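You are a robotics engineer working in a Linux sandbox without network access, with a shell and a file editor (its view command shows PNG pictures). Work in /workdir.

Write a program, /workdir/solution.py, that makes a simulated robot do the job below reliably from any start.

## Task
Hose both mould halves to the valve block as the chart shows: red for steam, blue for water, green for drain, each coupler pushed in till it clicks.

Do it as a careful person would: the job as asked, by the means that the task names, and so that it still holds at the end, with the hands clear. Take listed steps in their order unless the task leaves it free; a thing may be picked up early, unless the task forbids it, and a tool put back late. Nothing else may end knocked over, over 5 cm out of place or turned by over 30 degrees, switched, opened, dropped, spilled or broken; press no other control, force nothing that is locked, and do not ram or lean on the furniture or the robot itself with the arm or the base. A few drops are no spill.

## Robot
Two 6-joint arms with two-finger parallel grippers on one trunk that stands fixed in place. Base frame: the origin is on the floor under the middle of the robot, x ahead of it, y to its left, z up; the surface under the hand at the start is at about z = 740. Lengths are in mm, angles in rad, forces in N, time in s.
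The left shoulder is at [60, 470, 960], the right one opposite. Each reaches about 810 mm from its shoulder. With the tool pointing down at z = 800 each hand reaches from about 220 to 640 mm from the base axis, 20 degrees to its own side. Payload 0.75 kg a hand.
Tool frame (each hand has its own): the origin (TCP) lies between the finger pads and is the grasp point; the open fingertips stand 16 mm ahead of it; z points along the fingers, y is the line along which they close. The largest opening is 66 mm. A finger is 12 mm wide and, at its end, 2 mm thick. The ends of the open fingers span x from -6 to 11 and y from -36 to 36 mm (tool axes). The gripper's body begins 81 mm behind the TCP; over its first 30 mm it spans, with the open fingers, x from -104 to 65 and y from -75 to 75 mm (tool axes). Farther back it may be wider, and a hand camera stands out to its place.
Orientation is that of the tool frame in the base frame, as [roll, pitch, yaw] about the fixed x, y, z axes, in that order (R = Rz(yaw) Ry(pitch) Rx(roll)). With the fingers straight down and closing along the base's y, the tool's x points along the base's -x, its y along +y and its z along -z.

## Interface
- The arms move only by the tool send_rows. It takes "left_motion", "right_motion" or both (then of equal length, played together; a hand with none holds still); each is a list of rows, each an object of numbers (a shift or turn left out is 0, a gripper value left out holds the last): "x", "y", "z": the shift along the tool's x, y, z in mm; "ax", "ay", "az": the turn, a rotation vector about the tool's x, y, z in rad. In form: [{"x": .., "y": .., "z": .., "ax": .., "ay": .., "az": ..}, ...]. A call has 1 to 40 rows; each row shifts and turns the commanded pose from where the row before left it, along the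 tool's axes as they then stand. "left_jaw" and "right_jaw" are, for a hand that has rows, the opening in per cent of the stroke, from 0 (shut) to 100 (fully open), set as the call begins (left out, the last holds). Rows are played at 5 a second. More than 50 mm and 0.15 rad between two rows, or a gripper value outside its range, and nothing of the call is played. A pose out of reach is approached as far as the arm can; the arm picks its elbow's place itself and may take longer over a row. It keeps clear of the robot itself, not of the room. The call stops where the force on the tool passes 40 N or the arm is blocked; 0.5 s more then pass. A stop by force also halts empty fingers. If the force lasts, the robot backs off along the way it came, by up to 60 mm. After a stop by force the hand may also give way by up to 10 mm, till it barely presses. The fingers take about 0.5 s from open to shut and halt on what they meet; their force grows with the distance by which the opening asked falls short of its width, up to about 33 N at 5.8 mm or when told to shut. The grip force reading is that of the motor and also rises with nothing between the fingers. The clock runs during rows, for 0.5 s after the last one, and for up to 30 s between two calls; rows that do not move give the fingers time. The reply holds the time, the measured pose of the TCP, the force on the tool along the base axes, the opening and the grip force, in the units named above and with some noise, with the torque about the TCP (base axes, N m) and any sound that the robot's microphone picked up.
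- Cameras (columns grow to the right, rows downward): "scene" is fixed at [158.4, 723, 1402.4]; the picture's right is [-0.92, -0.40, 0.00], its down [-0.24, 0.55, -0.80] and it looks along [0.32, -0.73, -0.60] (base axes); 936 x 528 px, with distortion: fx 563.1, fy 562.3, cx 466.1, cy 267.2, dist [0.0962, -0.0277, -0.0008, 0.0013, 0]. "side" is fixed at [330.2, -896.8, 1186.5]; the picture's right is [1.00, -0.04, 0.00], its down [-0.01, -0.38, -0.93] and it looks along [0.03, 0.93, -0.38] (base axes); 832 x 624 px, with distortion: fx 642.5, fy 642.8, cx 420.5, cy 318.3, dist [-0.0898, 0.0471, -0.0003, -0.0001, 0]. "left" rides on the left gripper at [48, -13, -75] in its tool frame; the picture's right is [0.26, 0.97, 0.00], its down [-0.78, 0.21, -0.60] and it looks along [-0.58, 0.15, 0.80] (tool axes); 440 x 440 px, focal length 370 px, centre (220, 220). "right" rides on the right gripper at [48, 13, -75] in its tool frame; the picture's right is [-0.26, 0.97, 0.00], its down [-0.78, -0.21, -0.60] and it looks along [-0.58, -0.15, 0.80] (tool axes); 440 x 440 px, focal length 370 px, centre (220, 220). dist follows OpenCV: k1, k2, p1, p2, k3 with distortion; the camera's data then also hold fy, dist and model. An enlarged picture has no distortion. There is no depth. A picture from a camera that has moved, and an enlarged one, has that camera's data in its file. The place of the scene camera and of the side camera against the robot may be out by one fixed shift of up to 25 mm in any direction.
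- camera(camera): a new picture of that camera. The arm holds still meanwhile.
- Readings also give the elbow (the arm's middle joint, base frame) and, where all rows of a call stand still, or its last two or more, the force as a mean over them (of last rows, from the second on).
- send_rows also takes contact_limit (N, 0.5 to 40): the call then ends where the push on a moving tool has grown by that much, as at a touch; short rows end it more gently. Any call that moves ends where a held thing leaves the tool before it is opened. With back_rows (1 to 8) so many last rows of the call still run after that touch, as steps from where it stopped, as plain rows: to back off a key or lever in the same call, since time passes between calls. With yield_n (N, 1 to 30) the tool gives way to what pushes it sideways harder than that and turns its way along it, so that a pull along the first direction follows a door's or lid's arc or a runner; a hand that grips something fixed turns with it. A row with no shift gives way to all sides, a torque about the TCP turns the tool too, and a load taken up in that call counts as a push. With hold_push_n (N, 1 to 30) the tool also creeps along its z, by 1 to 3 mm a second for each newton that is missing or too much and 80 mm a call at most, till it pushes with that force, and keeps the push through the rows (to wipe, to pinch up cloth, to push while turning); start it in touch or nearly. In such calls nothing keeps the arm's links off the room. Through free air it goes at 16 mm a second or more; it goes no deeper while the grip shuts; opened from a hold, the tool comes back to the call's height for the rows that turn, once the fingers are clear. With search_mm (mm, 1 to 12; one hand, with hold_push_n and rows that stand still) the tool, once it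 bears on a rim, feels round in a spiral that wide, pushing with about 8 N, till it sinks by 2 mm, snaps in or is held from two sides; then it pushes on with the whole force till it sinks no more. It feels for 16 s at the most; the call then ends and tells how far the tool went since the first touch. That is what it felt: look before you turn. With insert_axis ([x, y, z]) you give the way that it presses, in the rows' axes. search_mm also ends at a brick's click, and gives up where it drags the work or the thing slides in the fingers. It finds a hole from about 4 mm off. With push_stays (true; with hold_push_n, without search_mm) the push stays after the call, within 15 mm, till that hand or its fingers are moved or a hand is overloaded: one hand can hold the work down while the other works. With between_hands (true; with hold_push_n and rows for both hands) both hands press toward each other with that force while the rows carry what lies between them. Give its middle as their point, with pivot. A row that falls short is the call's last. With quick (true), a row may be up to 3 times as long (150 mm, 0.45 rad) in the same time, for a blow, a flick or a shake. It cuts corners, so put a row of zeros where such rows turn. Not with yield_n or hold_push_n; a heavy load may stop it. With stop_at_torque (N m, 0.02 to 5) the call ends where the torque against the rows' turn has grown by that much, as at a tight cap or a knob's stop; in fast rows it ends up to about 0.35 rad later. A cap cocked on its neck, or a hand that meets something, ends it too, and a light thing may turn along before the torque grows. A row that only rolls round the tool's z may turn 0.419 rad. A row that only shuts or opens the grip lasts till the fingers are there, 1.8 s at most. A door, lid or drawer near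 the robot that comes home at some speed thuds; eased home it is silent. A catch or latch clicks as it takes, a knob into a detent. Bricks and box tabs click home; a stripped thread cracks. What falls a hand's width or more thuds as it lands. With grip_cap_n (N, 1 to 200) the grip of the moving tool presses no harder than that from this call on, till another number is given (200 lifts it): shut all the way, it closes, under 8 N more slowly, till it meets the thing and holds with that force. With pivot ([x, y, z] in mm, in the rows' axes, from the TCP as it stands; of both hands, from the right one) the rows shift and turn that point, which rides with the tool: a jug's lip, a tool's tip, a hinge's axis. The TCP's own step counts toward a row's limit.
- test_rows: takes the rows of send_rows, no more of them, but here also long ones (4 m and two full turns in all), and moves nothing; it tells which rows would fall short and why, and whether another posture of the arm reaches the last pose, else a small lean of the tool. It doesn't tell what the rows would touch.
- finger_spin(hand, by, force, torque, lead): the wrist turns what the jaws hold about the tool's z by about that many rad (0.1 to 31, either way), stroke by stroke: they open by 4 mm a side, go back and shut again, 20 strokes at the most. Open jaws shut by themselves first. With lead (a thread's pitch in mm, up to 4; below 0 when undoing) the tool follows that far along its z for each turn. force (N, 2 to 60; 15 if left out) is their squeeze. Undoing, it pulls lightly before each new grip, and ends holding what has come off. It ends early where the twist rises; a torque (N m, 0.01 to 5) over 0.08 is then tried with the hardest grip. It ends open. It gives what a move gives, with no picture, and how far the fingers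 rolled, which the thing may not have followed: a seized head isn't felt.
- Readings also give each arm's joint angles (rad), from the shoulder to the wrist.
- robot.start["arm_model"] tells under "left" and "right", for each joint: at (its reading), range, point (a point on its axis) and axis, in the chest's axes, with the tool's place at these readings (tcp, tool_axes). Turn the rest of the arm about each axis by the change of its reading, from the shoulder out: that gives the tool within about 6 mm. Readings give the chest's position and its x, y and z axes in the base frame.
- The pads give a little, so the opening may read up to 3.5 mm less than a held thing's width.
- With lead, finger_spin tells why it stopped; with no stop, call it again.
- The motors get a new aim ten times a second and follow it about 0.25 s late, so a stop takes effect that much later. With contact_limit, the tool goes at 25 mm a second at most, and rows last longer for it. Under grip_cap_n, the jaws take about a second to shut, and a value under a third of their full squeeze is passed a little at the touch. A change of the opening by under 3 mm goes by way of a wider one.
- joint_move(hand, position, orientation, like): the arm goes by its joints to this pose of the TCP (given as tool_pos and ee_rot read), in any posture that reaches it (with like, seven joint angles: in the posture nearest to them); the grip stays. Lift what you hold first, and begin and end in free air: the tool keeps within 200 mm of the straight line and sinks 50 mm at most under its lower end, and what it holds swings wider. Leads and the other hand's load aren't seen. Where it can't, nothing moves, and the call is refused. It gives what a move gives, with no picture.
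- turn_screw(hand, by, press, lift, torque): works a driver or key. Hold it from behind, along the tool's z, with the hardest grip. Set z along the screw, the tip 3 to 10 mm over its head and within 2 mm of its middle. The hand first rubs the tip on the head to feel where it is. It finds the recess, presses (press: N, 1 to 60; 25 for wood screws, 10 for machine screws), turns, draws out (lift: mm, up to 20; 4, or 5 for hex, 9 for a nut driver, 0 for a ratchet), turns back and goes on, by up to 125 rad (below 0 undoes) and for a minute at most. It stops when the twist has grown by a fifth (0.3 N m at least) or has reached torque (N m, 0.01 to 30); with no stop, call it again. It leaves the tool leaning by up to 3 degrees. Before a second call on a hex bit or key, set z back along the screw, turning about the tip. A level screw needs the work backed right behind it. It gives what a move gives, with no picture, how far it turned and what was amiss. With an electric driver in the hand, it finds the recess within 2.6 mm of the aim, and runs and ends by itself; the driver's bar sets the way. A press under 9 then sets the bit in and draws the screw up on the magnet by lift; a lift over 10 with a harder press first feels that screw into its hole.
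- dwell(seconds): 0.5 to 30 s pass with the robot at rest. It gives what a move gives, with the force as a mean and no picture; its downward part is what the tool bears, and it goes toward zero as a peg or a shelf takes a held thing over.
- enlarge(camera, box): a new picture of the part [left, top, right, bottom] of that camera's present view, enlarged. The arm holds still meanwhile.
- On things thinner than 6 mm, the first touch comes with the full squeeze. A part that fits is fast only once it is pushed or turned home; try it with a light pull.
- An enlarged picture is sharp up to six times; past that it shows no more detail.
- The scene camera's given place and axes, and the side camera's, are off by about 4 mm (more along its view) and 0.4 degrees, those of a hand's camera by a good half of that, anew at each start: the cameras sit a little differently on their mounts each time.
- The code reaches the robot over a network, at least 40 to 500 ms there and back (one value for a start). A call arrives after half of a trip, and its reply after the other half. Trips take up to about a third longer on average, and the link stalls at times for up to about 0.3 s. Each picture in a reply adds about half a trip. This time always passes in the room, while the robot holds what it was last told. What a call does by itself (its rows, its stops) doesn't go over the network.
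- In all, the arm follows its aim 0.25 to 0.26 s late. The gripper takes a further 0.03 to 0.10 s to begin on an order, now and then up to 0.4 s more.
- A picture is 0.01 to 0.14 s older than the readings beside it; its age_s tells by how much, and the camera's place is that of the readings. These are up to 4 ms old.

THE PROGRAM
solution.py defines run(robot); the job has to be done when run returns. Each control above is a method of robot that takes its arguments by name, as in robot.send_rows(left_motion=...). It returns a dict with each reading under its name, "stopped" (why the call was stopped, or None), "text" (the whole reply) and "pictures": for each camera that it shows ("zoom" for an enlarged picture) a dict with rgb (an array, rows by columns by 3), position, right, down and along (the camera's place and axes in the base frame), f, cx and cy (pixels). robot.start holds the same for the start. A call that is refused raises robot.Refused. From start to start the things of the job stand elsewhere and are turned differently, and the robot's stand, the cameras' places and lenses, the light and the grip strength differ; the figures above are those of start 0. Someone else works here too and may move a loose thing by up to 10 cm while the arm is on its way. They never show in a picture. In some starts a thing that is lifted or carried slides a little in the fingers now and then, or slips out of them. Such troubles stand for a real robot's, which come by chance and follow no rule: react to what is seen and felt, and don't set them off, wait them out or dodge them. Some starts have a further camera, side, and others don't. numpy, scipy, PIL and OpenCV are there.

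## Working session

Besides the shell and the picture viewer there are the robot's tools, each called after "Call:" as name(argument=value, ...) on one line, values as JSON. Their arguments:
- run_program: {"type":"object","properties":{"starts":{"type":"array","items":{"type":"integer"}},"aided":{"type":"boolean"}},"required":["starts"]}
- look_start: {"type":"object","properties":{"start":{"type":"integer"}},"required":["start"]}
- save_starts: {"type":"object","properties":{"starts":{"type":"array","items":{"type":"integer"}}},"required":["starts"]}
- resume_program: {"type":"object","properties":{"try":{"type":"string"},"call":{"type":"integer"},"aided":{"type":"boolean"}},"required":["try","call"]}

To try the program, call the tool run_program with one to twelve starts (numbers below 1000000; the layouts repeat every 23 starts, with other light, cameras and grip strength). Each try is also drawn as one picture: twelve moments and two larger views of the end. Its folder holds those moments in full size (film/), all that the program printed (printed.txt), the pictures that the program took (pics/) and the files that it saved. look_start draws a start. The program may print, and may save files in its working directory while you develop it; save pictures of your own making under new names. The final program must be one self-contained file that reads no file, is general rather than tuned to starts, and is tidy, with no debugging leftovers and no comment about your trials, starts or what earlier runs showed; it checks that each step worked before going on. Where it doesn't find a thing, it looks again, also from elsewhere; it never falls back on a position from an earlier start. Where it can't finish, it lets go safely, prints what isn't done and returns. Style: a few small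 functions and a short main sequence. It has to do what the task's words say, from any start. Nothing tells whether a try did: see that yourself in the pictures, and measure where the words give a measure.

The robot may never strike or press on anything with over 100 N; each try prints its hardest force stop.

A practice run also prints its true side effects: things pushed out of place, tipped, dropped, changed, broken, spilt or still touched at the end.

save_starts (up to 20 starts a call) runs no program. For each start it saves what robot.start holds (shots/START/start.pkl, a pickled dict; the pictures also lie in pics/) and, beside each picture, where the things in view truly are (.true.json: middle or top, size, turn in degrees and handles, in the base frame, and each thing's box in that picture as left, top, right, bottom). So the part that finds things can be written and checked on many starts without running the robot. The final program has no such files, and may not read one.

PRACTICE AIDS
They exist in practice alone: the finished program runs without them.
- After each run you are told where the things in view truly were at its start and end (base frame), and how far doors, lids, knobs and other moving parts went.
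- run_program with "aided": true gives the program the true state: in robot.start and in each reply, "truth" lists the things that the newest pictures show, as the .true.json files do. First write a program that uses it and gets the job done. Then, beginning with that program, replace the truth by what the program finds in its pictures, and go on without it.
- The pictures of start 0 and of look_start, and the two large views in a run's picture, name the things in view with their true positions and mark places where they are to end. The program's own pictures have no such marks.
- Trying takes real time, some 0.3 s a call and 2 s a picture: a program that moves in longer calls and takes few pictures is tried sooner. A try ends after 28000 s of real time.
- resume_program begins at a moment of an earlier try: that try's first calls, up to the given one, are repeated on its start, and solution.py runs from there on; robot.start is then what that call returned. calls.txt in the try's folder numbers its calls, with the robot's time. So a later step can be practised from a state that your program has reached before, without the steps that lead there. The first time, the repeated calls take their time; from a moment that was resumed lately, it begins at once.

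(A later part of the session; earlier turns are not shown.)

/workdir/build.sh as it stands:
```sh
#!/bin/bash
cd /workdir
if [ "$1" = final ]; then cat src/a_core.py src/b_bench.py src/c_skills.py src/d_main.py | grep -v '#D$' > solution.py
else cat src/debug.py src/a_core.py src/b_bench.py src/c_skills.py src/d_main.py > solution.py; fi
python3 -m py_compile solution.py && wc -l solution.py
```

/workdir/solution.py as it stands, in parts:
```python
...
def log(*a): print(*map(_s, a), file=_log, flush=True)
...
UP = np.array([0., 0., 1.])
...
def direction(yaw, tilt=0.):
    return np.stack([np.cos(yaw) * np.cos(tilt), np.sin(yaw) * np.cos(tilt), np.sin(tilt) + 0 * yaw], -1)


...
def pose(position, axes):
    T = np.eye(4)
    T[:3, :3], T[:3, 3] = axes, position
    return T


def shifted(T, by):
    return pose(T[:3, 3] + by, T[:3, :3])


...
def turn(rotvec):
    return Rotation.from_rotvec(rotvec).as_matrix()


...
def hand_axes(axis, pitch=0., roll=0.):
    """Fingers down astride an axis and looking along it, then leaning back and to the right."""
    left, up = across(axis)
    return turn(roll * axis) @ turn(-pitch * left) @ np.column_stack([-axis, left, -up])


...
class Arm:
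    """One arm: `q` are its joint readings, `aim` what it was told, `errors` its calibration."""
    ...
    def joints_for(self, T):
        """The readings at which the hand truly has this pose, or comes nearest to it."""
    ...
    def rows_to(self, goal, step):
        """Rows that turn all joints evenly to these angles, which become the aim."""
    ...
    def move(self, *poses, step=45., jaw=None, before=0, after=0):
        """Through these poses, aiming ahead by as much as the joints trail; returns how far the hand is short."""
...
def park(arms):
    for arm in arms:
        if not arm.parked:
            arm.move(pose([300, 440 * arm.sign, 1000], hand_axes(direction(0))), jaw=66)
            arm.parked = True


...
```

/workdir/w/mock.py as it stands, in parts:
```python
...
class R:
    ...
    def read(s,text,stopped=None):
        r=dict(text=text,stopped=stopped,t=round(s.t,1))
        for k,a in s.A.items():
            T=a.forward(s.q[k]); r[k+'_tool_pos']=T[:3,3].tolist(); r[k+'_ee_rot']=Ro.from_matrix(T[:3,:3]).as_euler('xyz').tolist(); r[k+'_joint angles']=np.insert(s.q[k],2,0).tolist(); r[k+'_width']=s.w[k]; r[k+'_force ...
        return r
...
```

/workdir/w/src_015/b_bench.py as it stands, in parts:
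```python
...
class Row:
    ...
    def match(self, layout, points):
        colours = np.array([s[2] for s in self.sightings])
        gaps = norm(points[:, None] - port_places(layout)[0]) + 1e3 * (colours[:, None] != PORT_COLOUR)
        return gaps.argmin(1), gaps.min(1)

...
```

```bash
cd /workdir && grep -h -A5 'HOSE GRIP' runs/016_start{3,7,20}/log.txt | grep -v '^   off' | cut -c1-330; grep -h 'out of reach' runs/016_start5/log.txt | cut -c90-400 | head -5
```

```text
HOSE GRIP 0.04 [274.18 124.64 756.5 ] [ 0.  0. -1.] 189.00
l t 29.40 at [274.9 124.9 788.2] lag [ 5 13  5  7 -1 -9] F [ 0.9 -0.3  3.2] w 26.00
l t 30.30 at [275.8 123.9 756.7] lag [-3 11 -7  5 -1 -4] F [-4.1  5.6  2.2] w 26.00
l t 31.20 at [275.9 124.6 756.1] lag [12 -7 12  5  1  4] F [ 6.1 -5.5 -1.6] w 25.90
--
HOSE GRIP 0.04 [ 289.89 -322.95  756.5 ] [ 0.  0. -1.] 189.00
r t 64.30 at [ 289.7 -320.5  789.2] lag [  3  14   9 -16  -6   4] F [1.6 0.5 1.5] w 26.00
r t 65.50 at [ 288.3 -322.6  757. ] lag [-10  17   6 -12  -7  14] F [-2.1 -0.9 13.9] w 25.60
r t 66.30 at [ 288.7 -322.3  756.8] lag [-14  18  -7 -28 -16   3] F [-12.4  -2.5  17.6] w 25.00
--
HOSE GRIP 0.04 [324.08 497.69 756.5 ] [ 0.  0. -1.] 189.00
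l t 85.00 at [324.  491.2 787.2] lag [-15   4  10 -36  -9  26] F [1.3 0.2 2.5] w 26.00
l t 86.20 at [323.4 495.9 756.3] lag [-19   3  11 -56 -13  37] F [-1.1 -1.2  5.7] w 25.90
l t 86.90 at [323.4 495.9 756.2] lag [-24   1  11 -59 -18  48] F [-1.3 -2.5  6.8] w 25.90
--
HOSE GRIP 0.04 [ 263.61 -427.42  756.5 ] [ 0.  0. -1.] 189.00
r t 129.20 at [ 265.9 -428.1  789.3] lag [-3 18  4 -3 -7  6] F [ 0.6 -1.2  2.8] w 25.90
r t 130.40 at [ 263.6 -425.9  757.1] lag [  2  20   5   0 -10  -3] F [-0.3 -2.8 18.6] w 25.90
r t 131.30 at [ 263.7 -425.7  757.1] lag [-15  23   5 -14 -12   5] F [-2.   4.5 22.5] w 26.20
--
HOSE GRIP 0.04 [282.55 359.72 756.5 ] [ 0.  0. -1.] 189.00
l t 39.30 at [286.1 360.1 788.6] lag [  9   8  16  -4 -10   1] F [ 2.3 -0.3  2.5] w 26.10
l t 40.80 at [281.3 359.5 756.7] lag [ 11   9  16  -3 -15  14] F [0.9 0.5 3. ] w 26.10
l t 41.90 at [282.1 359.4 755.9] lag [  3   7  15   2 -11 -16] F [ 0.9 -1.2 10.7] w 26.70
--
HOSE GRIP 0.04 [188.42 -15.9  756.5 ] [ 0.  0. -1.] 196.00
r t 87.20 at [207.2  -4.  848.4] lag [  65   66  139  -80 -215 -332] F [0.5 1.6 2.5] w 26.10 right hand out of reach, approached as far as the arm can: row 15 (row 15: the arm would meet the robot's body; short by 11.0 mm and 0.14 rad)
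r t 88.50 at [200.4  -5.6 829.9] lag [  91  141  175 -111 -298 -362] F [-0.3  1.1  3.9] w 25.70 right hand out of reach, approached as far as the arm can: row 2 (row 2: the arm would meet the robot's body; short by 5.0 mm and 0.017 rad)
r t 89.50 at [200.4  -5.5 829.3] lag [  91  140  175 -111 -297 -362] F [ 0.  -0.3  3.8] w 25.70
--
HOSE GRIP 0.04 [223.29 545.15 756.5 ] [ 0.  0. -1.] 189.00
l t 111.40 at [226.9 539.6 824. ] lag [ -33  173   69  -10 -239   40] F [ 5.1  0.2 -3.1] w 26.10 left hand out of reach, approached as far as the arm can: row 15 (row 15: the arm would meet the robot's body; short by 5.0 mm and 0.052 rad)
l t 112.50 at [226.8 539.6 823.9] lag [ -56  394   93  -43 -447   70] F [ 5.9  0.9 -2.3] w 26.10 left hand out of reach, approached as far as the arm can: row 1 (row 1: the arm would meet the robot's body; short by 14.0 mm and 0.017 rad)
l t 113.50 at [225.7 542.4 823.8] lag [ -62  394   93  -58 -446   81] F [ 4.3  0.6 -1.7] w 26.10
--
HOSE GRIP 0.04 [ 208.51 -218.98  756.5 ] [ 0.  0. -1.] 189.00
r t 141.30 at [ 154.2 -169.8  883.8] lag [-157  288   87  -86 -363 -612] F [0.9 0.7 3.5] w 26.10
r t 143.00 at [ 141.6 -196.3  854.3] lag [-256  382   62 -135 -386 -609] F [0.8 1.4 3.5] w 26.10 right hand out of reach, approached as far as the arm can: row 4 (row 4: the arm would meet the robot's body; short by 13.0 mm and 0.017 rad)
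r t 144.10 at [ 141.7 -197.4  853.9] lag [-265  382   60 -134 -386 -609] F [0.2 2.2 3. ] w 26.10
--
HOSE GRIP 0.04 [283.83 360.18 756.5 ] [ 0.  0. -1.] 189.00
l t 32.20 at [284.  356.3 788. ] lag [  0  13   9 -14  -8   9] F [ 0.9 -0.3  1.9] w 26.00
l t 33.50 at [283.7 361.1 755.9] lag [ -7  12   7 -20  -4  18] F [-1.1  0.4  8. ] w 25.90
l t 34.40 at [283.7 358.9 756.8] lag [  1  -7  -2 -24  -1  14] F [-1.3  0.9 -5.7] w 26.00
--
HOSE GRIP 0.04 [ 305.35 -276.05  756.5 ] [ 0.  0. -1.] 189.00
r t 70.70 at [ 307.4 -274.6  788.7] lag [ -5  15   8 -13  -4   0] F [0.2 2.6 1.6] w 26.00
r t 72.10 at [ 303.6 -275.2  756.1] lag [ -4  15   5 -20  -1  21] F [-0.3 -0.1  5.1] w 26.00
r t 73.00 at [ 305.9 -278.1  755.7] lag [ -4  11  -6 -14   2   9] F [-3.4 -3.6  2.2] w 26.00
--
HOSE GRIP 0.04 [324.   296.78 756.5 ] [ 0.  0. -1.] 196.00
l t 108.90 at [323.4 297.7 787.9] lag [ 1 11  6 -4 -5 -2] F [ 1.3 -0.6  2.4] w 25.60
l t 110.20 at [326.7 294.8 757. ] lag [-6  9 -5 -4 -3  4] F [-4.5  2.1  2.9] w 25.60
l t 111.00 at [323.  297.9 755.6] lag [  7 -10  13 -20   0  18] F [ 5.7 -2.9 -3.5] w 25.60
--
HOSE GRIP 0.04 [ 315.91 -472.44  756.5 ] [ 0.  0. -1.] 189.00
r t 147.30 at [ 316.3 -466.6  786.8] lag [-13   6   6 -31  -5  24] F [1.1 0.2 2.6] w 26.00
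r t 148.60 at [ 316.2 -471.3  756.3] lag [-15   5   7 -51  -4  31] F [2.2 1.  3.9] w 26.00
r t 149.50 at [ 316.  -471.8  756.1] lag [-17 -10   5 -54   1  40] F [ 4.2  2.  -3.8] w 25.90
 25.80 left hand out of reach, approached as far as the arm can: row 12 (row 12: the arm would meet the robot's body; short by 11.0 mm and 0.105 rad)
 25.80 left hand out of reach, approached as far as the arm can: row 2 (row 2: the arm would meet the robot's body; short by 9.0 mm and 0.017 rad)
.80 left hand out of reach, approached as far as the arm can: row 1 (row 1: the arm would meet the robot's body; short by 5.0 mm and 0.017 rad)
] w 25.80 right hand out of reach, approached as far as the arm can: row 13 (row 13: the arm would meet the robot's body; short by 12.0 mm and 0.122 rad)
 25.80 right hand out of reach, approached as far as the arm can: row 3 (row 3: the arm would meet the robot's body; short by 13.0 mm and 0.035 rad)
```

```bash
cd /workdir && grep -c 'out of reach, appr' runs/015_start*/log.txt; cat > src/x_exp.py <<'E'

def run(robot):
    arm = Arm(robot, 'left')
    park([arm])
    def ok(T):
        q = arm.joints_for(T); aim = arm.aim
        rows = arm.rows_to(arm.joints_for(shifted(T, 120 * UP + [40, 0, 0])), 48.)
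        rows += arm.rows_to(q, 48.); arm.aim = aim
        r = robot.test_rows(left_motion=rows[:40])
        log(T[:3, 3], len(rows), r['text'])
        return not any(w in r['text'] for w in ('body', 'short by', 'itself'))
    for y in (0, 200, 350, 470, 560):
        for yaw in (0, 1.57, -1.57):
            out = []
            for lean in (0, .3, .6):
                low, high = 170, 298
                for _ in range(4):
                    x = (low + high) / 2
                    axes = turn([0, lean, 0]) @ hand_axes(direction(yaw))
                    if ok(pose([x, y, 757], axes)): high = x
                    else: low = x
                out.append(high)
            print(y, yaw, out)
E
./build.sh && cat src/x_exp.py >> solution.py
```

```text
runs/015_start0/log.txt:0
runs/015_start1/log.txt:0
runs/015_start10/log.txt:0
runs/015_start2/log.txt:0
runs/015_start3/log.txt:0
runs/015_start4/log.txt:1
runs/015_start5/log.txt:0
runs/015_start6/log.txt:0
runs/015_start7/log.txt:0
runs/015_start8/log.txt:3
1093 solution.py
```

Call:
run_program(starts=[3])

```text
start 3: the program ran to its end; ended at 14 s after 181 calls; force stops 0; side effects: none; picture: runs/017_start3/film.png
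truly, at the start (base frame, mm): green hose middle [385.0, 454.0, 745.0]; green coupler middle [503.0, 429.0, 749.0], turned -120.0 degrees; green coupler middle [467.0, 366.0, 749.0], turned -120.0 degrees; red hose middle [343.0, 137.0, 745.0]; red coupler middle [445.0, 202.0, 749.0], turned -75.0 degrees; red coupler middle [464.0, 132.0, 749.0], turned -75.0 degrees; blue hose middle [334.0, -29.0, 745.0]; blue coupler middle [394.0, 76.0, 749.0], turned -47.0 degrees; blue coupler middle [442.0, 25.0, 749.0], turned -46.0 degrees; green hose middle [345.0, -49.0, 753.0]; green coupler middle [458.0, -75.0, 750.0], turned -118.0 degrees; green coupler middle [447.0, -99.0, 750.0], turned -99.0 degrees; blue hose middle [350.0, -294.0, 745.0]; blue coupler middle [439.0, -213.0, 749.0], turned -65.0 degrees; blue coupler middle [469.0, -279.0, 749.0], turned -65.0 degrees; red hose middle [331.0, -420.0, 745.0]
truly, at the end (base frame, mm): green hose middle [385.0, 454.0, 745.0]; green coupler middle [503.0, 429.0, 749.0], turned -120.0 degrees; green coupler middle [467.0, 366.0, 749.0], turned -120.0 degrees; red hose middle [343.0, 137.0, 745.0]; red coupler middle [445.0, 202.0, 749.0], turned -75.0 degrees; red coupler middle [464.0, 132.0, 749.0], turned -75.0 degrees; blue hose middle [334.0, -29.0, 745.0]; blue coupler middle [394.0, 76.0, 749.0], turned -47.0 degrees; blue coupler middle [442.0, 25.0, 749.0], turned -46.0 degrees; green hose middle [345.0, -49.0, 753.0]; green coupler middle [458.0, -75.0, 750.0], turned -118.0 degrees; green coupler middle [447.0, -99.0, 750.0], turned -99.0 degrees; blue hose middle [350.0, -294.0, 745.0]; blue coupler middle [439.0, -213.0, 749.0], turned -65.0 degrees; blue coupler middle [469.0, -279.0, 749.0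], turned -65.0 degrees; red hose middle [331.0, -420.0, 745.0]
0 0 [202.0, 186.0, 186.0]
0 1.57 [234.0, 218.0, 218.0]
0 -1.57 [242.0, 226.0, 218.0]
200 0 [234.0, 186.0, 186.0]
200 1.57 [234.0, 218.0, 218.0]
200 -1.57 [234.0, 218.0, 218.0]
350 0 [234.0, 186.0, 186.0]
350 1.57 [250.0, 218.0, 210.0]
350 -1.57 [250.0, 218.0, 210.0]
470 0 [234.0, 202.0, 186.0]
470 1.57 [250.0, 218.0, 210.0]
470 -1.57 [250.0, 218.0, 210.0]
560 0 [234.0, 194.0, 186.0]
560 1.57 [250.0, 218.0, 210.0]
560 -1.57 [250.0, 218.0, 210.0]
```

```bash
cd /workdir && sed -n '3,16p;100,112p' runs/017_start3/log.txt | cut -c1-420; grep -h -B1 'out of reach, appr' runs/015_start{4,8}/log.txt | cut -c1-330
```

```text
[234.   0. 757.] 16 every row is in reach
[202.   0. 757.] 17 every row is in reach
[186.   0. 757.] 17 left hand would fall short: row 17 (row 17: the arm would meet the robot's body; short by 32.0 mm and 0.0 rad; no clear posture reaches the last pose from here; it does with the tool turned by [0.0, 0.524, -0.017] rad about the base axes)
[194.   0. 757.] 17 left hand would fall short: row 17 (row 17: the arm would meet the robot's body; short by 24.0 mm and 0.0 rad; no clear posture reaches the last pose from here; it does with the tool turned by [-0.192, 0.192, 0.0] rad about the base axes)
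[234.   0. 757.] 16 every row is in reach
[202.   0. 757.] 16 every row is in reach
[186.   0. 757.] 16 every row is in reach
[178.   0. 757.] 16 left hand would fall short: row 16 (row 16: the arm would meet the robot's body; short by 28.0 mm and 0.0 rad; no clear posture reaches the last pose from here)
[234.   0. 757.] 16 every row is in reach
[202.   0. 757.] 16 every row is in reach
[186.   0. 757.] 16 every row is in reach
[178.   0. 757.] 16 left hand would fall short: row 16 (row 16: the arm would meet the robot's body; short by 39.0 mm and 0.0 rad; no clear posture reaches the last pose from here)
[234.   0. 757.] 16 every row is in reach
[202.   0. 757.] 17 left hand would fall short: row 16, 17 (row 16: the arm would meet the robot's body; short by 17.0 mm and 0.0 rad; no clear posture reaches the last pose from here)
[266. 350. 757.] 15 every row is in reach
[250. 350. 757.] 15 every row is in reach
[242. 350. 757.] 15 left hand would fall short: row 15 (row 15: the arm would meet the robot's body; short by 5.0 mm and 0.0 rad; no clear posture reaches the last pose from here; it does with the tool turned by [0.0, 0.262, 0.0] rad about the base axes)
[234. 350. 757.] 15 every row is in reach
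[202. 350. 757.] 15 left hand would fall short: row 15 (row 15: the arm would meet the robot's body; short by 36.0 mm and 0.017 rad; no clear posture reaches the last pose from here)
[218. 350. 757.] 15 every row is in reach
[210. 350. 757.] 15 left hand would fall short: row 15 (row 15: the arm would meet the robot's body; short by 19.0 mm and 0.0 rad; no clear posture reaches the last pose from here; it does with the tool turned by [0.0, 0.262, 0.0] rad about the base axes)
[234. 350. 757.] 16 every row is in reach
[202. 350. 757.] 16 left hand would fall short: row 16 (row 16: the arm would meet the robot's body; short by 24.0 mm and 0.0 rad; no clear posture reaches the last pose from here)
[218. 350. 757.] 16 every row is in reach
[210. 350. 757.] 16 every row is in reach
[234. 470. 757.] 6 every row is in reach
[202. 470. 757.] 7 left hand would fall short: row 6, 7 (row 6: the arm would meet the robot's body; short by 17.0 mm and 0.0 rad; no clear posture reaches the last pose from here; it does with the tool turned by [-0.367, 0.367, -0.017] rad about the base axes)
TROUBLE something is in the way of the fingers
r t 538.90 at [ 520.7 -103.   768.5] lag [ -38 -173  -69    2  261  -36] F [-1.8 -1.5  2.4] w 29.80 right hand out of reach, approached as far as the arm can: row 1 (row 1: the arm can't take that pose from this posture; short by 0.0 mm and 0.07 rad)
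--
FAILED [8, 11] the port is out of reach with this grip
r t 344.80 at [449.2 -50.  907.9] lag [ -52 -589  881 -134 -427 -296] F [ 4.6  5.  -3.1] w 66.00 right hand out of reach, approached as far as the arm can: row 1 (row 1: joint 3 at its end (1 is at the shoulder); short by 10.0 mm and 0.035 rad)
--
way in 0.00 8.00 [12.05 26.21  0.04] 0.38 0.80 0.00
r t 348.30 at [478.4   9.8 784.8] lag [ -73 -491  857 -168 -505 -137] F [-10.1 -14.4   1.5] w 1.20 right hand out of reach, approached as far as the arm can: row 1 (row 1: joint 2 at its end (1 is at the shoulder); short by 14.0 mm and 0.017 rad)
   off [ 18.   60.6 -21.6] [  1.2   5.6 -10.7]
r t 349.20 at [482.1   9.6 777.6] lag [ -79 -438  797 -170 -482 -145] F [2.8 5.9 1.8] w 1.20 right hand out of reach, approached as far as the arm can: row 1 (row 1: joint 2 at its end (1 is at the shoulder); short by 11.0 mm and 0.0 rad)
```

```bash
cd /workdir && cat > src/x_exp.py <<'E'

def run(robot):
    arm = Arm(robot, 'left')
    park([arm])
    arm.move(pose([340, 300, 900], hand_axes(direction(0))), jaw=26, after=2)
    def ok(T):
        q = arm.joints_for(T); aim = arm.aim
        rows = arm.rows_to(arm.joints_for(shifted(T, 40 * UP + [100, 0, 0])), 48.)
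        rows += arm.rows_to(q, 48.); arm.aim = aim
        r = robot.test_rows(left_motion=rows[:40])
        log(T[:3, 3], len(rows), r['text'])
        return 'every row is in reach' in r['text']
    for z, ys, yaws, leans, lo in ((757, (0, 120, 350, 470), (0, .8, -.8, 1.57, -1.57, 2.4), (0, .25, .5), 170), (830, (200, 470), (0, 1.57), (0, .4), 100), (960, (200, 470), (0, 1.57), (0, .4), 100)):
      for y in ys:
        for yaw in yaws:
            out = []
            for lean in leans:
                low, high = lo, 298
                for _ in range(5):
                    x = (low + high) / 2
                    axes = turn([0, lean, 0]) @ hand_axes(direction(yaw))
                    if ok(pose([x, y, z], axes)): high = x
                    else: low = x
                out.append(round(high))
            print(z, y, yaw, out)
E
./build.sh && cat src/x_exp.py >> solution.py; grep -n -B14 -m1 'out of reach, appr' runs/015_start8/log.txt | cut -c1-260
```

```text
1093 solution.py
621-r t 337.80 at [ 492.4 -139.2  790.7] lag [-127  -22  -29  -55  -55  -28] F [11.4  5.9 -5.4] w 16.50
622-   off [-24.1  39.5   6.1] [1.3 0.1 3.8]
623-r t 338.90 at [ 493.7 -139.9  784.1] lag [-135    9  -58  -70  -46  -15] F [-10.5  -4.7   1.5] w 16.50
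624-   off [-32.8  38.9  -0.5] [0.2 1.2 5.1]
625-find held <G [9.  0.3 5.7] [-1.0, 0.0, -0.05] q0.65> was <G [8.9 0.3 5.8] [-1.0, -0.0, -0.05] q0.63> covered 0.00 0.83
626-PIC 41 port
627-port [ 0.02  0.62 -0.06] 0.18
628-TROUBLE the port is out of reach with this grip
629-PUT DOWN [484.68 -98.36 749.5 ]
630-r t 341.60 at [477.  -76.5 765.1] lag [-85 -11  12 -76 -92 -10] F [ -6.9 -13.2   4. ] w 16.50
631-   off [-17.   22.1   2.4] [0.3 1.  3.2]
632-r t 343.90 at [452.7 -44.2 901.6] lag [-111 -153  258  -91 -179   -3] F [-1.5 -1.7 -1.8] w 30.50
633-   off [-26.8  32.4  11.6] [1.3 1.  4.1]
634-FAILED [8, 11] the port is out of reach with this grip
635:r t 344.80 at [449.2 -50.  907.9] lag [ -52 -589  881 -134 -427 -296] F [ 4.6  5.  -3.1] w 66.00 right hand out of reach, approached as far as the arm can: row 1 (row 1: joint 3 at its end (1 is at the shoulder); short by 10.0 mm and 0.035 rad)
```

Call:
run_program(starts=[3])

```text
start 3: the program ran to its end; ended at 31 s after 442 calls; force stops 0; side effects: none; picture: runs/018_start3/film.png
truly, at the start (base frame, mm): green hose middle [385.0, 454.0, 745.0]; green coupler middle [503.0, 429.0, 749.0], turned -120.0 degrees; green coupler middle [467.0, 366.0, 749.0], turned -120.0 degrees; red hose middle [343.0, 137.0, 745.0]; red coupler middle [445.0, 202.0, 749.0], turned -75.0 degrees; red coupler middle [464.0, 132.0, 749.0], turned -75.0 degrees; blue hose middle [334.0, -29.0, 745.0]; blue coupler middle [394.0, 76.0, 749.0], turned -47.0 degrees; blue coupler middle [442.0, 25.0, 749.0], turned -46.0 degrees; green hose middle [345.0, -49.0, 753.0]; green coupler middle [458.0, -75.0, 750.0], turned -118.0 degrees; green coupler middle [447.0, -99.0, 750.0], turned -99.0 degrees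; blue hose middle [350.0, -294.0, 745.0]; blue coupler middle [439.0, -213.0, 749.0], turned -65.0 degrees; blue coupler middle [469.0, -279.0, 749.0], turned -65.0 degrees; red hose middle [331.0, -420.0, 745.0]
truly, at the end (base frame, mm): green hose middle [385.0, 454.0, 745.0]; green coupler middle [503.0, 429.0, 749.0], turned -120.0 degrees; green coupler middle [467.0, 366.0, 749.0], turned -120.0 degrees; red hose middle [343.0, 137.0, 745.0]; red coupler middle [445.0, 202.0, 749.0], turned -75.0 degrees; red coupler middle [464.0, 132.0, 749.0], turned -75.0 degrees; blue hose middle [334.0, -29.0, 745.0]; blue coupler middle [394.0, 76.0, 749.0], turned -47.0 degrees; blue coupler middle [442.0, 25.0, 749.0], turned -46.0 degrees; green hose middle [345.0, -49.0, 753.0]; green coupler middle [458.0, -75.0, 750.0], turned -118.0 degrees; green coupler middle [447.0, -99.0, 750.0], turned -99.0 degrees; blue hose middle [350.0, -294.0, 745.0]; blue coupler middle [439.0, -213.0, 749.0], turned -65.0 degrees; blue coupler middle [469.0, -279.0, 749.0], turned -65.0 degrees; red hose middle [331.0, -420.0, 745.0]
757 0 0 [218, 186, 182]
757 0 0.8 [222, 206, 194]
757 0 -0.8 [222, 206, 194]
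757 0 1.57 [214, 202, 194]
757 0 -1.57 [214, 202, 194]
757 0 2.4 [222, 206, 194]
757 120 0 [230, 186, 182]
757 120 0.8 [234, 206, 194]
757 120 -0.8 [222, 206, 194]
757 120 1.57 [214, 202, 194]
757 120 -1.57 [214, 202, 190]
757 120 2.4 [222, 206, 190]
757 350 0 [230, 186, 182]
757 350 0.8 [238, 206, 194]
757 350 -0.8 [238, 206, 194]
757 350 1.57 [250, 202, 194]
757 350 -1.57 [250, 202, 194]
757 350 2.4 [250, 210, 190]
757 470 0 [234, 206, 182]
757 470 0.8 [238, 210, 194]
757 470 -0.8 [238, 206, 194]
757 470 1.57 [250, 222, 198]
757 470 -1.57 [250, 218, 198]
757 470 2.4 [254, 222, 190]
830 200 0 [187, 193]
830 200 1.57 [199, 199]
830 470 0 [205, 193]
830 470 1.57 [230, 193]
960 200 0 [106, 106]
960 200 1.57 [106, 106]
960 470 0 [131, 131]
960 470 1.57 [137, 131]
```

```bash
cd /workdir && awk '/^PIC 36 /,/^PIC 39 /' runs/015_start8/log.txt | cut -c1-250 | grep -v '^   off' | head -90
```

```text
PIC 36 lifted
r t 265.00 at [ 489.4 -162.1  789.2] lag [-23   8  18 -25   7   5] F [2.2 5.7 3.5] w 16.50
r t 265.90 at [ 507.5 -173.6  782.7] lag [-35   5  -2 -22   5 -14] F [-8.7 -1.3  2.6] w 16.50
r t 267.00 at [ 521.6 -176.1  784.9] lag [-36   5  -6 -19   5 -12] F [-9.9 -1.1  1.7] w 16.50
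find held <G [8.5 0.3 5.5] [-1.0, -0.01, 0.03] q0.68> was <G [8.  0.  4.4] [-0.96, 0.02, 0.28] q0.68> covered 0.00 0.87
PIC 37 port
port [ 0.02 -0.11  0.07] 0.61
r t 268.50 at [ 539.  -188.3  784.9] lag [-15   7 -14  -9  12 -14] F [-11.1  -4.7   1.1] w 16.50
   tip [ -6.75 -12.3   -0.74] angle [-1.09  0.33]
r t 269.60 at [ 541.3 -180.   786.2] lag [  0   0   1 -13  -3  -5] F [-11.3  -6.8   1.8] w 16.50
   tip [-4.57 -3.53  0.15] angle [-0.08 -0.46]
r t 270.50 at [ 543.  -177.6  786.2] lag [ -2   1   0 -15  -9   3] F [-9.8 -6.3  1.8] w 16.50
   tip [-2.81 -1.08  0.48] angle [0.18 0.22]
r t 271.50 at [ 544.1 -176.   785.7] lag [ -6   2  -2  -7   0 -10] F [-9.8 -5.1  1.4] w 16.50
   tip [-1.63  0.39 -0.04] angle [-0.3   0.07]
r t 272.80 at [ 546.9 -174.9  785.6] lag [-12   1  -1 -21 -14  -5] F [-17.1  -9.3   2.6] w 16.50
   tip [ 1.05  1.84 -0.51] angle [ 0.55 -0.69]
PUSH 15.00 0.00
r t 274.00 at [ 554.2 -176.3  785.7] lag [-55  -4 -13 -37 -15  -4] F [-24.7  -4.4   0.4] w 16.50
   tip [8.43 0.49 0.19] angle [0.85 0.55]
PUSH 26.00 0.00
r t 275.20 at [ 554.3 -176.4  785.8] lag [-88 -17  -3 -59 -47 -19] F [-2.4 -0.8  2. ] w 16.50 stopped in row 1 (right hand): the force on the tool passed its limit at 40 N (the readings are from after the stop); the commanded pose is now the measured
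   tip [8.52 0.01 0.02] angle [-0.    0.14]
PUSH 32.00 0.00
r t 276.60 at [ 554.8 -176.3  785.3] lag [-107  -18  -12  -68  -46  -17] F [-15.4  13.3   6.9] w 16.50
   tip [ 9.04  0.15 -0.26] angle [0.24 0.5 ]
PUSH 38.00 0.00
r t 277.50 at [ 554.8 -176.3  785.4] lag [-125  -15  -27  -79  -44  -17] F [-33.8   3.5   3.4] w 16.50
   tip [ 9.06  0.26 -0.07] angle [0.33 0.73]
PUSH 44.00 1.53
r t 278.80 at [ 554.6 -176.4  785.7] lag [-136  -18  -29  -84  -57  -27] F [-1.5 -2.5  1.1] w 16.50 stopped in row 1 (right hand): the arm was blocked (hand on something outside); the commanded pose is now the measured one
   tip [ 8.91 -0.09  0.26] angle [0.05 0.71]
PUSH 50.00 4.92
r t 280.70 at [ 554.7 -176.7  785.7] lag [-137  -22  -34  -83  -67  -34] F [-2.3 -1.   0.9] w 16.50 stopped in row 4 (right hand): the arm was blocked (hand on something outside); the commanded pose is now the measured one
   tip [ 8.99 -0.33  0.25] angle [0.04 0.82]
PUSH 56.00 8.31
r t 282.80 at [ 554.9 -176.6  785.5] lag [-138  -24  -44  -82  -71  -43] F [-3.5 -2.2  2. ] w 16.50 stopped in row 4 (right hand): the arm was blocked (hand on something outside); the commanded pose is now the measured one
   tip [ 9.2  -0.31  0.23] angle [0.  1.1]
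r t 283.60 at [ 554.9 -176.6  785.6] lag [0 0 0 0 0 0] F [-7.2 -4.5  0.2] w 16.50
PUSH -10.00 -0.00
r t 284.60 at [ 553.  -176.4  785.8] lag [ 28 -23  16  11   3  -2] F [13.4  5.3 -3.8] w 16.50
r t 285.60 at [ 553.  -176.5  785.6] lag [ 1  0 -1 -4  1  7] F [7.9 6.7 1.9] w 16.50
   tip [ 7.27 -0.15  0.08] angle [0.09 0.6 ]
NO CLICK
r t 286.90 at [ 536.9 -179.8  789.9] lag [  5 -17   4   0   4   4] F [12.6  7.9 -3.9] w 16.50
r t 287.80 at [ 515.8 -178.3  786.4] lag [  7 -10  -7   3  12  13] F [12.2  8.4 -4.8] w 16.50
r t 288.90 at [ 525.2 -177.1  784.1] lag [  4  16 -21  -4  15   8] F [-12.   -6.4   1.3] w 16.50
find held <G [8.7 0.3 5.6] [-1.0, -0.01, -0.01] q0.70> was <G [8.5 0.3 5.5] [-1.0, -0.01, 0.03] q0.68> covered 0.00 0.89
PIC 38 port
port [ 0.17 -0.36  0.31] 0.78
r t 290.20 at [ 532.3 -175.2  784.5] lag [ -1  15 -24   2  20   1] F [-12.3  -7.9   2.2] w 16.50
   tip [-13.94   1.56  -1.2 ] angle [0.02 0.22]
r t 291.10 at [ 538.9 -175.1  786.7] lag [-3  8 -7 -2  3  5] F [-13.   -7.5   1.7] w 16.50
   tip [-7.47  1.72  0.69] angle [ 0.22 -0.44]
r t 292.20 at [ 545.1 -176.8  786.1] lag [-4  3  3 -5 -4  6] F [-4.3 -2.1  1. ] w 16.50
   tip [-1.14  0.05  0.43] angle [0.33 0.38]
r t 293.40 at [ 547.6 -175.   785.9] lag [ -8   3   3   0 -11   0] F [-17.7 -10.9   3.4] w 16.50
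   tip [ 1.23  1.64 -0.31] angle [-0.28 -0.76]
PUSH 15.00 0.00
r t 294.50 at [ 552.9 -176.3  786. ] lag [-49  -3  -6 -29 -23   5] F [-30.5  -9.6   1.1] w 16.50
   tip [ 6.58  0.4  -0.04] angle [-0.13 -0.34]
PUSH 26.00 0.00
r t 295.70 at [ 552.9 -176.4  786.1] lag [-81 -10  -9 -50 -41  -1] F [-3.9 -2.7 -0.2] w 16.50 stopped in row 1 (right hand): the force on the tool passed its limit at 40 N (the readings are from after the stop); the commanded pose is now the measured
   tip [6.54 0.15 0.09] angle [-0.4  -0.36]
PUSH 32.00 0.00
r t 297.00 at [ 553.4 -176.2  785.6] lag [-99 -11 -16 -60 -42  -3] F [-11.4  13.    7. ] w 16.50
   tip [ 7.07  0.27 -0.3 ] angle [-0.49 -0.08]
PUSH 38.00 0.00
r t 297.90 at [ 553.1 -176.1  785.8] lag [-118  -11  -26  -72  -44   -2] F [-29.5   4.3   4.5] w 16.50
   tip [ 6.78  0.4  -0.06] angle [-0.4   0.04]
PUSH 44.00 1.51
r t 298.80 at [ 553.  -176.1  785.6] lag [-128  -15  -28  -79  -55   -6] F [-27.1   5.8   3.9] w 16.50
   tip [ 6.76  0.39 -0.19] angle [-0.39  0.04]
PUSH 50.00 4.93
r t 300.20 at [ 552.8 -176.4  785.9] lag [-128  -17  -36  -80  -65  -12] F [4.3 5.2 2.7] w 16.50
   tip [6.54 0.09 0.1 ] angle [-0.39  0.04]
PUSH 56.00 8.31
r t 301.10 at [ 552.9 -176.3  785.8] lag [-129  -21  -39  -80  -76  -19] F [-0.4  0.2  2.2] w 16.50
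   tip [ 6.63  0.17 -0.01] angle [-0.39  0.09]
r t 302.50 at [ 512.2 -136.5  785.2] lag [-77  -2  -2 -62 -57  -4] F [ 9.1 -0.7  3.4] w 16.50
PUSH -10.00 -0.00
r t 303.80 at [427.5 -64.6 788.2] lag [-129  -23   22  -87  -72    0] F [ 5.6  5.2 -1. ] w 16.50
r t 305.00 at [352.8 -14.  797. ] lag [-132  -19   49  -91  -90  -16] F [ -8.9 -14.4   1.2] w 16.50
   tip [-197.06  169.79    3.18] angle [ 13.95 -17.64]
NO CLICK
r t 309.70 at [ 462.  -109.8  780.7] lag [-148  -28   -1  -99  -67   -6] F [10.5 12.4 -3.5] w 16.50
r t 310.60 at [ 482.1 -134.9  785.9] lag [-134  -29    1  -97  -74   11] F [11.5 10.5 -3. ] w 16.50
r t 311.80 at [ 486.9 -137.4  781.9] lag [-136   -1  -22  -93  -65    6] F [-11.8  -8.5   2.5] w 16.50
find held <G [8.5 0.2 6.1] [-1.0, -0.01, -0.06] q0.65> was <G [8.7 0.3 5.6] [-1.0, -0.01, -0.01] q0.70> covered 0.00 0.87
PIC 39 port
```

```bash
cd /workdir && grep -n -E ' (29[89]|30[0-3])\.[0-9]' runs/015_start8/calls.txt | cut -c1-400; head -c 600 runs/015_start8/calls.txt; echo; awk '/^PIC 72 /,/^DONE 2/' runs/015_start8/log.txt | cut -c1-250 | grep -v '^   off' | tail -32; echo; awk '/^PIC 40 /,/^DONE 8/' runs/015_start10/log.txt | cut -c1-250 | grep -v '^   off' | tail -34
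```

```text
245:245 298.8 s send_rows
246:246 300.2 s send_rows
247:247 301.1 s send_rows
248:248 302.5 s send_rows
249:249 303.8 s send_rows
1 2.7 s send_rows
2 2.9 s camera
3 3.2 s camera
4 5.3 s send_rows
5 5.5 s camera
6 5.9 s camera
7 7.9 s send_rows
8 8.1 s camera
9 8.4 s camera
10 10.9 s send_rows
11 11.1 s camera
12 11.4 s camera
13 14.3 s send_rows
14 14.5 s camera
15 14.8 s camera
16 17.1 s send_rows
17 17.3 s camera
18 17.6 s camera
19 23.1 s send_rows
20 25.3 s send_rows
21 25.5 s camera
22 27.7 s send_rows
23 27.9 s camera
24 29.0 s send_rows
25 30.0 s send_rows
26 30.9 s send_rows
27 33.0 s send_rows
28 33.2 s camera
29 34.3 s send_rows
30 35.5 s send_rows
31 36.4 s send_rows
32 37.7 s send_rows
33 39.5 s send_rows
34 
   tip [-13.15   1.26   0.21] angle [0.03 0.4 ]
l t 526.30 at [524.1 341.1 798.4] lag [-11  -5  -3  -8  -7 -12] F [-8.   0.8  2. ] w 16.50
   tip [-7.7  -1.03 -0.14] angle [ 0.03 -0.4 ]
l t 527.40 at [530.8 341.3 798.1] lag [-11 -10   4  -9 -13 -11] F [-6.7  0.7  2.2] w 16.50
   tip [-0.81 -1.09  0.06] angle [-0.04  0.22]
l t 528.30 at [530.2 342.  800.8] lag [-11 -32  15 -12  -4  -4] F [ 8.9 -3.7 -5. ] w 16.50
   tip [-1.39 -0.45  2.8 ] angle [-0.27  0.27]
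l t 529.30 at [529.4 344.4 795.4] lag [ -8  -6  -5 -15   2   4] F [-7.6  2.5  1.6] w 16.50
   tip [-2.31  2.2  -2.95] angle [-0.07 -0.12]
l t 530.70 at [536.2 342.5 798.6] lag [-9 -7 -1 -5 -6 -7] F [-8.5  1.   0.8] w 16.50
   tip [4.43 0.29 0.13] angle [ 0.09 -0.29]
PUSH 15.00 -0.00
l t 531.60 at [542.2 343.7 799.5] lag [-24 -15 -10 -21 -24  -2] F [-17.8   1.    0.7] w 16.50
   tip [10.56  1.37  1.38] angle [0.   0.11]
PUSH 26.00 -0.00
l t 532.50 at [542.7 343.7 799.4] lag [-40 -16 -30 -29 -35  -3] F [-23.2   0.1   1.1] w 16.50
   tip [11.07  1.23  1.29] angle [-0.25  0.11]
PUSH 32.00 -0.00
l t 533.50 at [543.3 343.5 799.5] lag [-48 -17 -40 -34 -38  -1] F [-26.1  -0.8   1.4] w 16.50
   tip [11.74  0.87  1.54] angle [-0.48  0.34]
PUSH 38.00 -0.00
l t 534.40 at [546.2 344.1 800.1] lag [-55 -23 -38 -38 -48   1] F [-32.9  -0.5  -0.7] w 16.50
   tip [14.7   1.4   2.26] angle [-0.63  0.51]
PUSH 44.00 -0.00
l t 535.30 at [553.4 344.  802.4] lag [-60 -26 -38 -42 -46   5] F [-33.2   0.1  -2.5] w 16.50
   tip [22.18  0.95  5.16] angle [-0.88  1.42]
l t 536.50 at [553.2 343.6 801.1] lag [ 1 -5  5 -7 -6 -1] F [-3.4  0.9  1.2] w 16.20
PUSH -10.00 0.00
l t 537.40 at [551.  343.6 801.3] lag [ 12 -28  18  -7  -4   5] F [ 9.4 -1.4 -5.2] w 16.20
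l t 538.40 at [550.5 343.5 801. ] lag [ 1  0  0 -7 -1 -1] F [-3.   1.   1.7] w 16.20
   tip [18.9   0.84  2.93] angle [-0.18  0.21]
DONE 2

   tip [-2.21 -0.94 -0.38] angle [0.02 0.02]
r t 339.90 at [532.2 -90.1 789.8] lag [ 0  2 -6 -5 -5  4] F [-8.2 -5.8  1. ] w 16.60
   tip [-1.38 -1.91 -0.8 ] angle [-0.39 -0.02]
r t 341.00 at [532.9 -87.9 791. ] lag [ 0  0  0  6 -8 -7] F [-11.2  -7.8   1.3] w 16.60
   tip [-0.62  0.54  0.47] angle [-0.05 -0.03]
r t 342.40 at [537.4 -87.3 789.8] lag [ -3  -4   7  -2 -15   0] F [-12.9  -9.4   1.8] w 16.60
   tip [ 3.78  1.53 -0.73] angle [0.75 0.01]
PUSH 15.00 0.00
r t 343.80 at [543.8 -88.6 789.6] lag [-58 -12   1 -21 -27   2] F [-20.4  -5.4  -1. ] w 16.50
   tip [10.33  0.18 -0.49] angle [0.74 0.69]
PUSH 26.00 0.00
r t 345.10 at [547.6 -88.5 789.1] lag [-100  -21    0  -34  -39   -1] F [-19.7   1.4  -1.8] w 16.50
   tip [14.2   0.28 -0.87] angle [0.72 1.04]
PUSH 32.00 0.25
r t 346.60 at [547.6 -88.2 789.4] lag [-124  -13  -24  -49  -44  -13] F [8.9 4.5 2.9] w 16.50 stopped in row 1 (right hand): the force on the tool passed its limit at 40 N (the readings are from after the stop); the commanded pose is now the measured
   tip [14.13  0.19 -0.87] angle [0.12 0.43]
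PUSH 38.00 4.72
r t 348.40 at [548.4 -87.9 788.9] lag [-124  -20  -25  -44  -53  -20] F [-28.1  -0.2   0.7] w 16.50
   tip [14.96  0.58 -1.22] angle [0.24 0.65]
PUSH 44.00 9.19
r t 349.70 at [547.8 -88.  789.4] lag [-125  -17  -42  -42  -60  -30] F [7.7 5.1 2.9] w 16.50 stopped in row 1 (right hand): the force on the tool passed its limit at 40 N (the readings are from after the stop); the commanded pose is now the measured
   tip [14.35  0.41 -0.79] angle [0.12 0.54]
PUSH 50.00 13.63
r t 351.30 at [547.8 -88.  789.4] lag [-124  -25  -39  -39  -76  -41] F [9.  4.9 2.8] w 16.50 stopped in row 4 (right hand): the force on the tool passed its limit at 40 N (the readings are from after the stop); the commanded pose is now the measured
   tip [14.34  0.33 -0.86] angle [0.   0.43]
PUSH 56.00 18.08
r t 353.10 at [548.5 -87.9 788.6] lag [-123  -30  -45  -37  -81  -41] F [-33.7  -3.3  -0.9] w 16.50
   tip [15.05  0.69 -1.5 ] angle [0.37 0.71]
r t 354.90 at [548.  -88.  789.3] lag [-1  4 -5  3  2 -4] F [7.6 6.6 1.1] w 16.50
PUSH -10.00 -0.00
r t 356.20 at [547.7 -88.  789.6] lag [ 51 -15  13  21   3   4] F [19.4  6.1 -1.8] w 16.50
r t 357.30 at [547.9 -88.  788.9] lag [ 0  1 -5 -2  7  5] F [11.   7.4  1.5] w 16.50
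   tip [14.49  0.62 -0.97] angle [0.29 1.05]
DONE 8
```

```bash
cd /workdir && awk '/^PIC 70 /,/^PIC 73 /' runs/015_start8/log.txt | cut -c1-200 | grep -E 'held|way in|above|off' | head -24; python3 - <<'E'
import re,glob,numpy as np
Z=[];C=[]
for f in sorted(glob.glob('/workdir/runs/015_start*/log.txt')):
    L=open(f).read().split('\n'); force=None
    for i,l in enumerate(L):
        m=re.match(r'find held <. \[([^\]]*)\] \[([^\]]*)\]',l)
        if m:
            at=np.array(m[1].split(),float); ax=np.array(m[2].split(','),float); piv=(np.array([0,0,8.])-at)@ax; Z.append((at+piv*ax)[2])
        if l.startswith('PUSH'): force=float(l.split()[1]); prev=last
        m=re.match(r'([lr]) t \S+ at \[([^\]]*)\].* F \[([^\]]*)\]',l)
        if m:
            last=(m[1],np.array(m[2].split(),float),np.array(m[3].split(),float))
            if 'snap' in l: C.append((force,abs(last[1][1]-(470 if m[1]=='l' else -470)),-prev[2][0],-last[2][0]))
print(np.percentile(Z,[1,5,25,50,75,95,99,100]).round(1)); C=np.array(C)
for lo,hi in((0,150),(150,280),(280,380),(380,600)):
    c=C[(C[:,1]>=lo)&(C[:,1]<hi)]; print(lo,hi,len(c),dict(zip(*np.unique(c[:,0],return_counts=True))),'before',np.percentile(c[:,2],[10,50,90]).round(),'after',np.percentile(c[:,3],[10,50,90]).round())
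E
```

```text
way in -0.15 4.00 [0. 0. 0.] 0.15 0.00 0.00
   off [ 1.6 -1.9  5.4] [-0.3 -0.4  0.3]
   off [-2.7  0.9 -2.1] [ 0.1  0.2 -0.1]
   off [-0.3  0.6 -0.9] [ 0.3  0.  -0. ]
above <G [371.5 330.9 750.1] [0.12, 0.99, -0.0] q0.56> <G [371.2 331.1 750.2] [0.12, 0.99, 0.0] q0.69>
PIC 71 above
   off [1.9 0.1 0.9] [-0.5 -0.3 -0. ]
   off [ 0.5 -2.   5.2] [ 0.1 -0.6 -0. ]
   off [ 0.6 -1.7  4.7] [ 0.  -0.1 -0.4]
held <G [ 3.5  3.9 12.9] [-0.94, 0.01, 0.34] q0.69>
   off [-0.3  4.4 -8.3] [0.4 0.9 0.5]
find held <G [ 1.9  1.3 16. ] [-0.95, 0.02, 0.32] q0.59> was <G [ 3.5  0.  12.9] [-0.94, 0.0, 0.34] q0.69> covered 0.00 0.86
   off [-3.  -1.5 -9.1] [-0.   0.7  0.4]
   off [-0.8  0.  -0.6] [-0.1  0.5 -0. ]
   off [-1.1 -1.5  0.2] [-0.2  0.1  0.1]
find held <G [ 1.1  1.6 18.1] [-0.97, 0.04, 0.24] q0.62> was <G [ 1.9  1.3 16. ] [-0.95, 0.02, 0.32] q0.59> covered 0.00 0.98
[ 5.4  7.   8.3  9.  10.1 13.1 14.1 17.8]
0 150 14 {np.float64(32.0): np.int64(8), np.float64(38.0): np.int64(6)} before [19. 22. 25.] after [21. 24. 30.]
150 280 33 {np.float64(26.0): np.int64(2), np.float64(32.0): np.int64(19), np.float64(38.0): np.int64(12)} before [19. 22. 26.] after [22. 25. 31.]
280 380 31 {np.float64(26.0): np.int64(4), np.float64(32.0): np.int64(22), np.float64(38.0): np.int64(5)} before [19. 23. 28.] after [24. 28. 32.]
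380 600 31 {np.float64(26.0): np.int64(14), np.float64(32.0): np.int64(15), np.float64(38.0): np.int64(1), np.float64(44.0): np.int64(1)} before [18. 22. 28.] after [17. 28. 34.]
```

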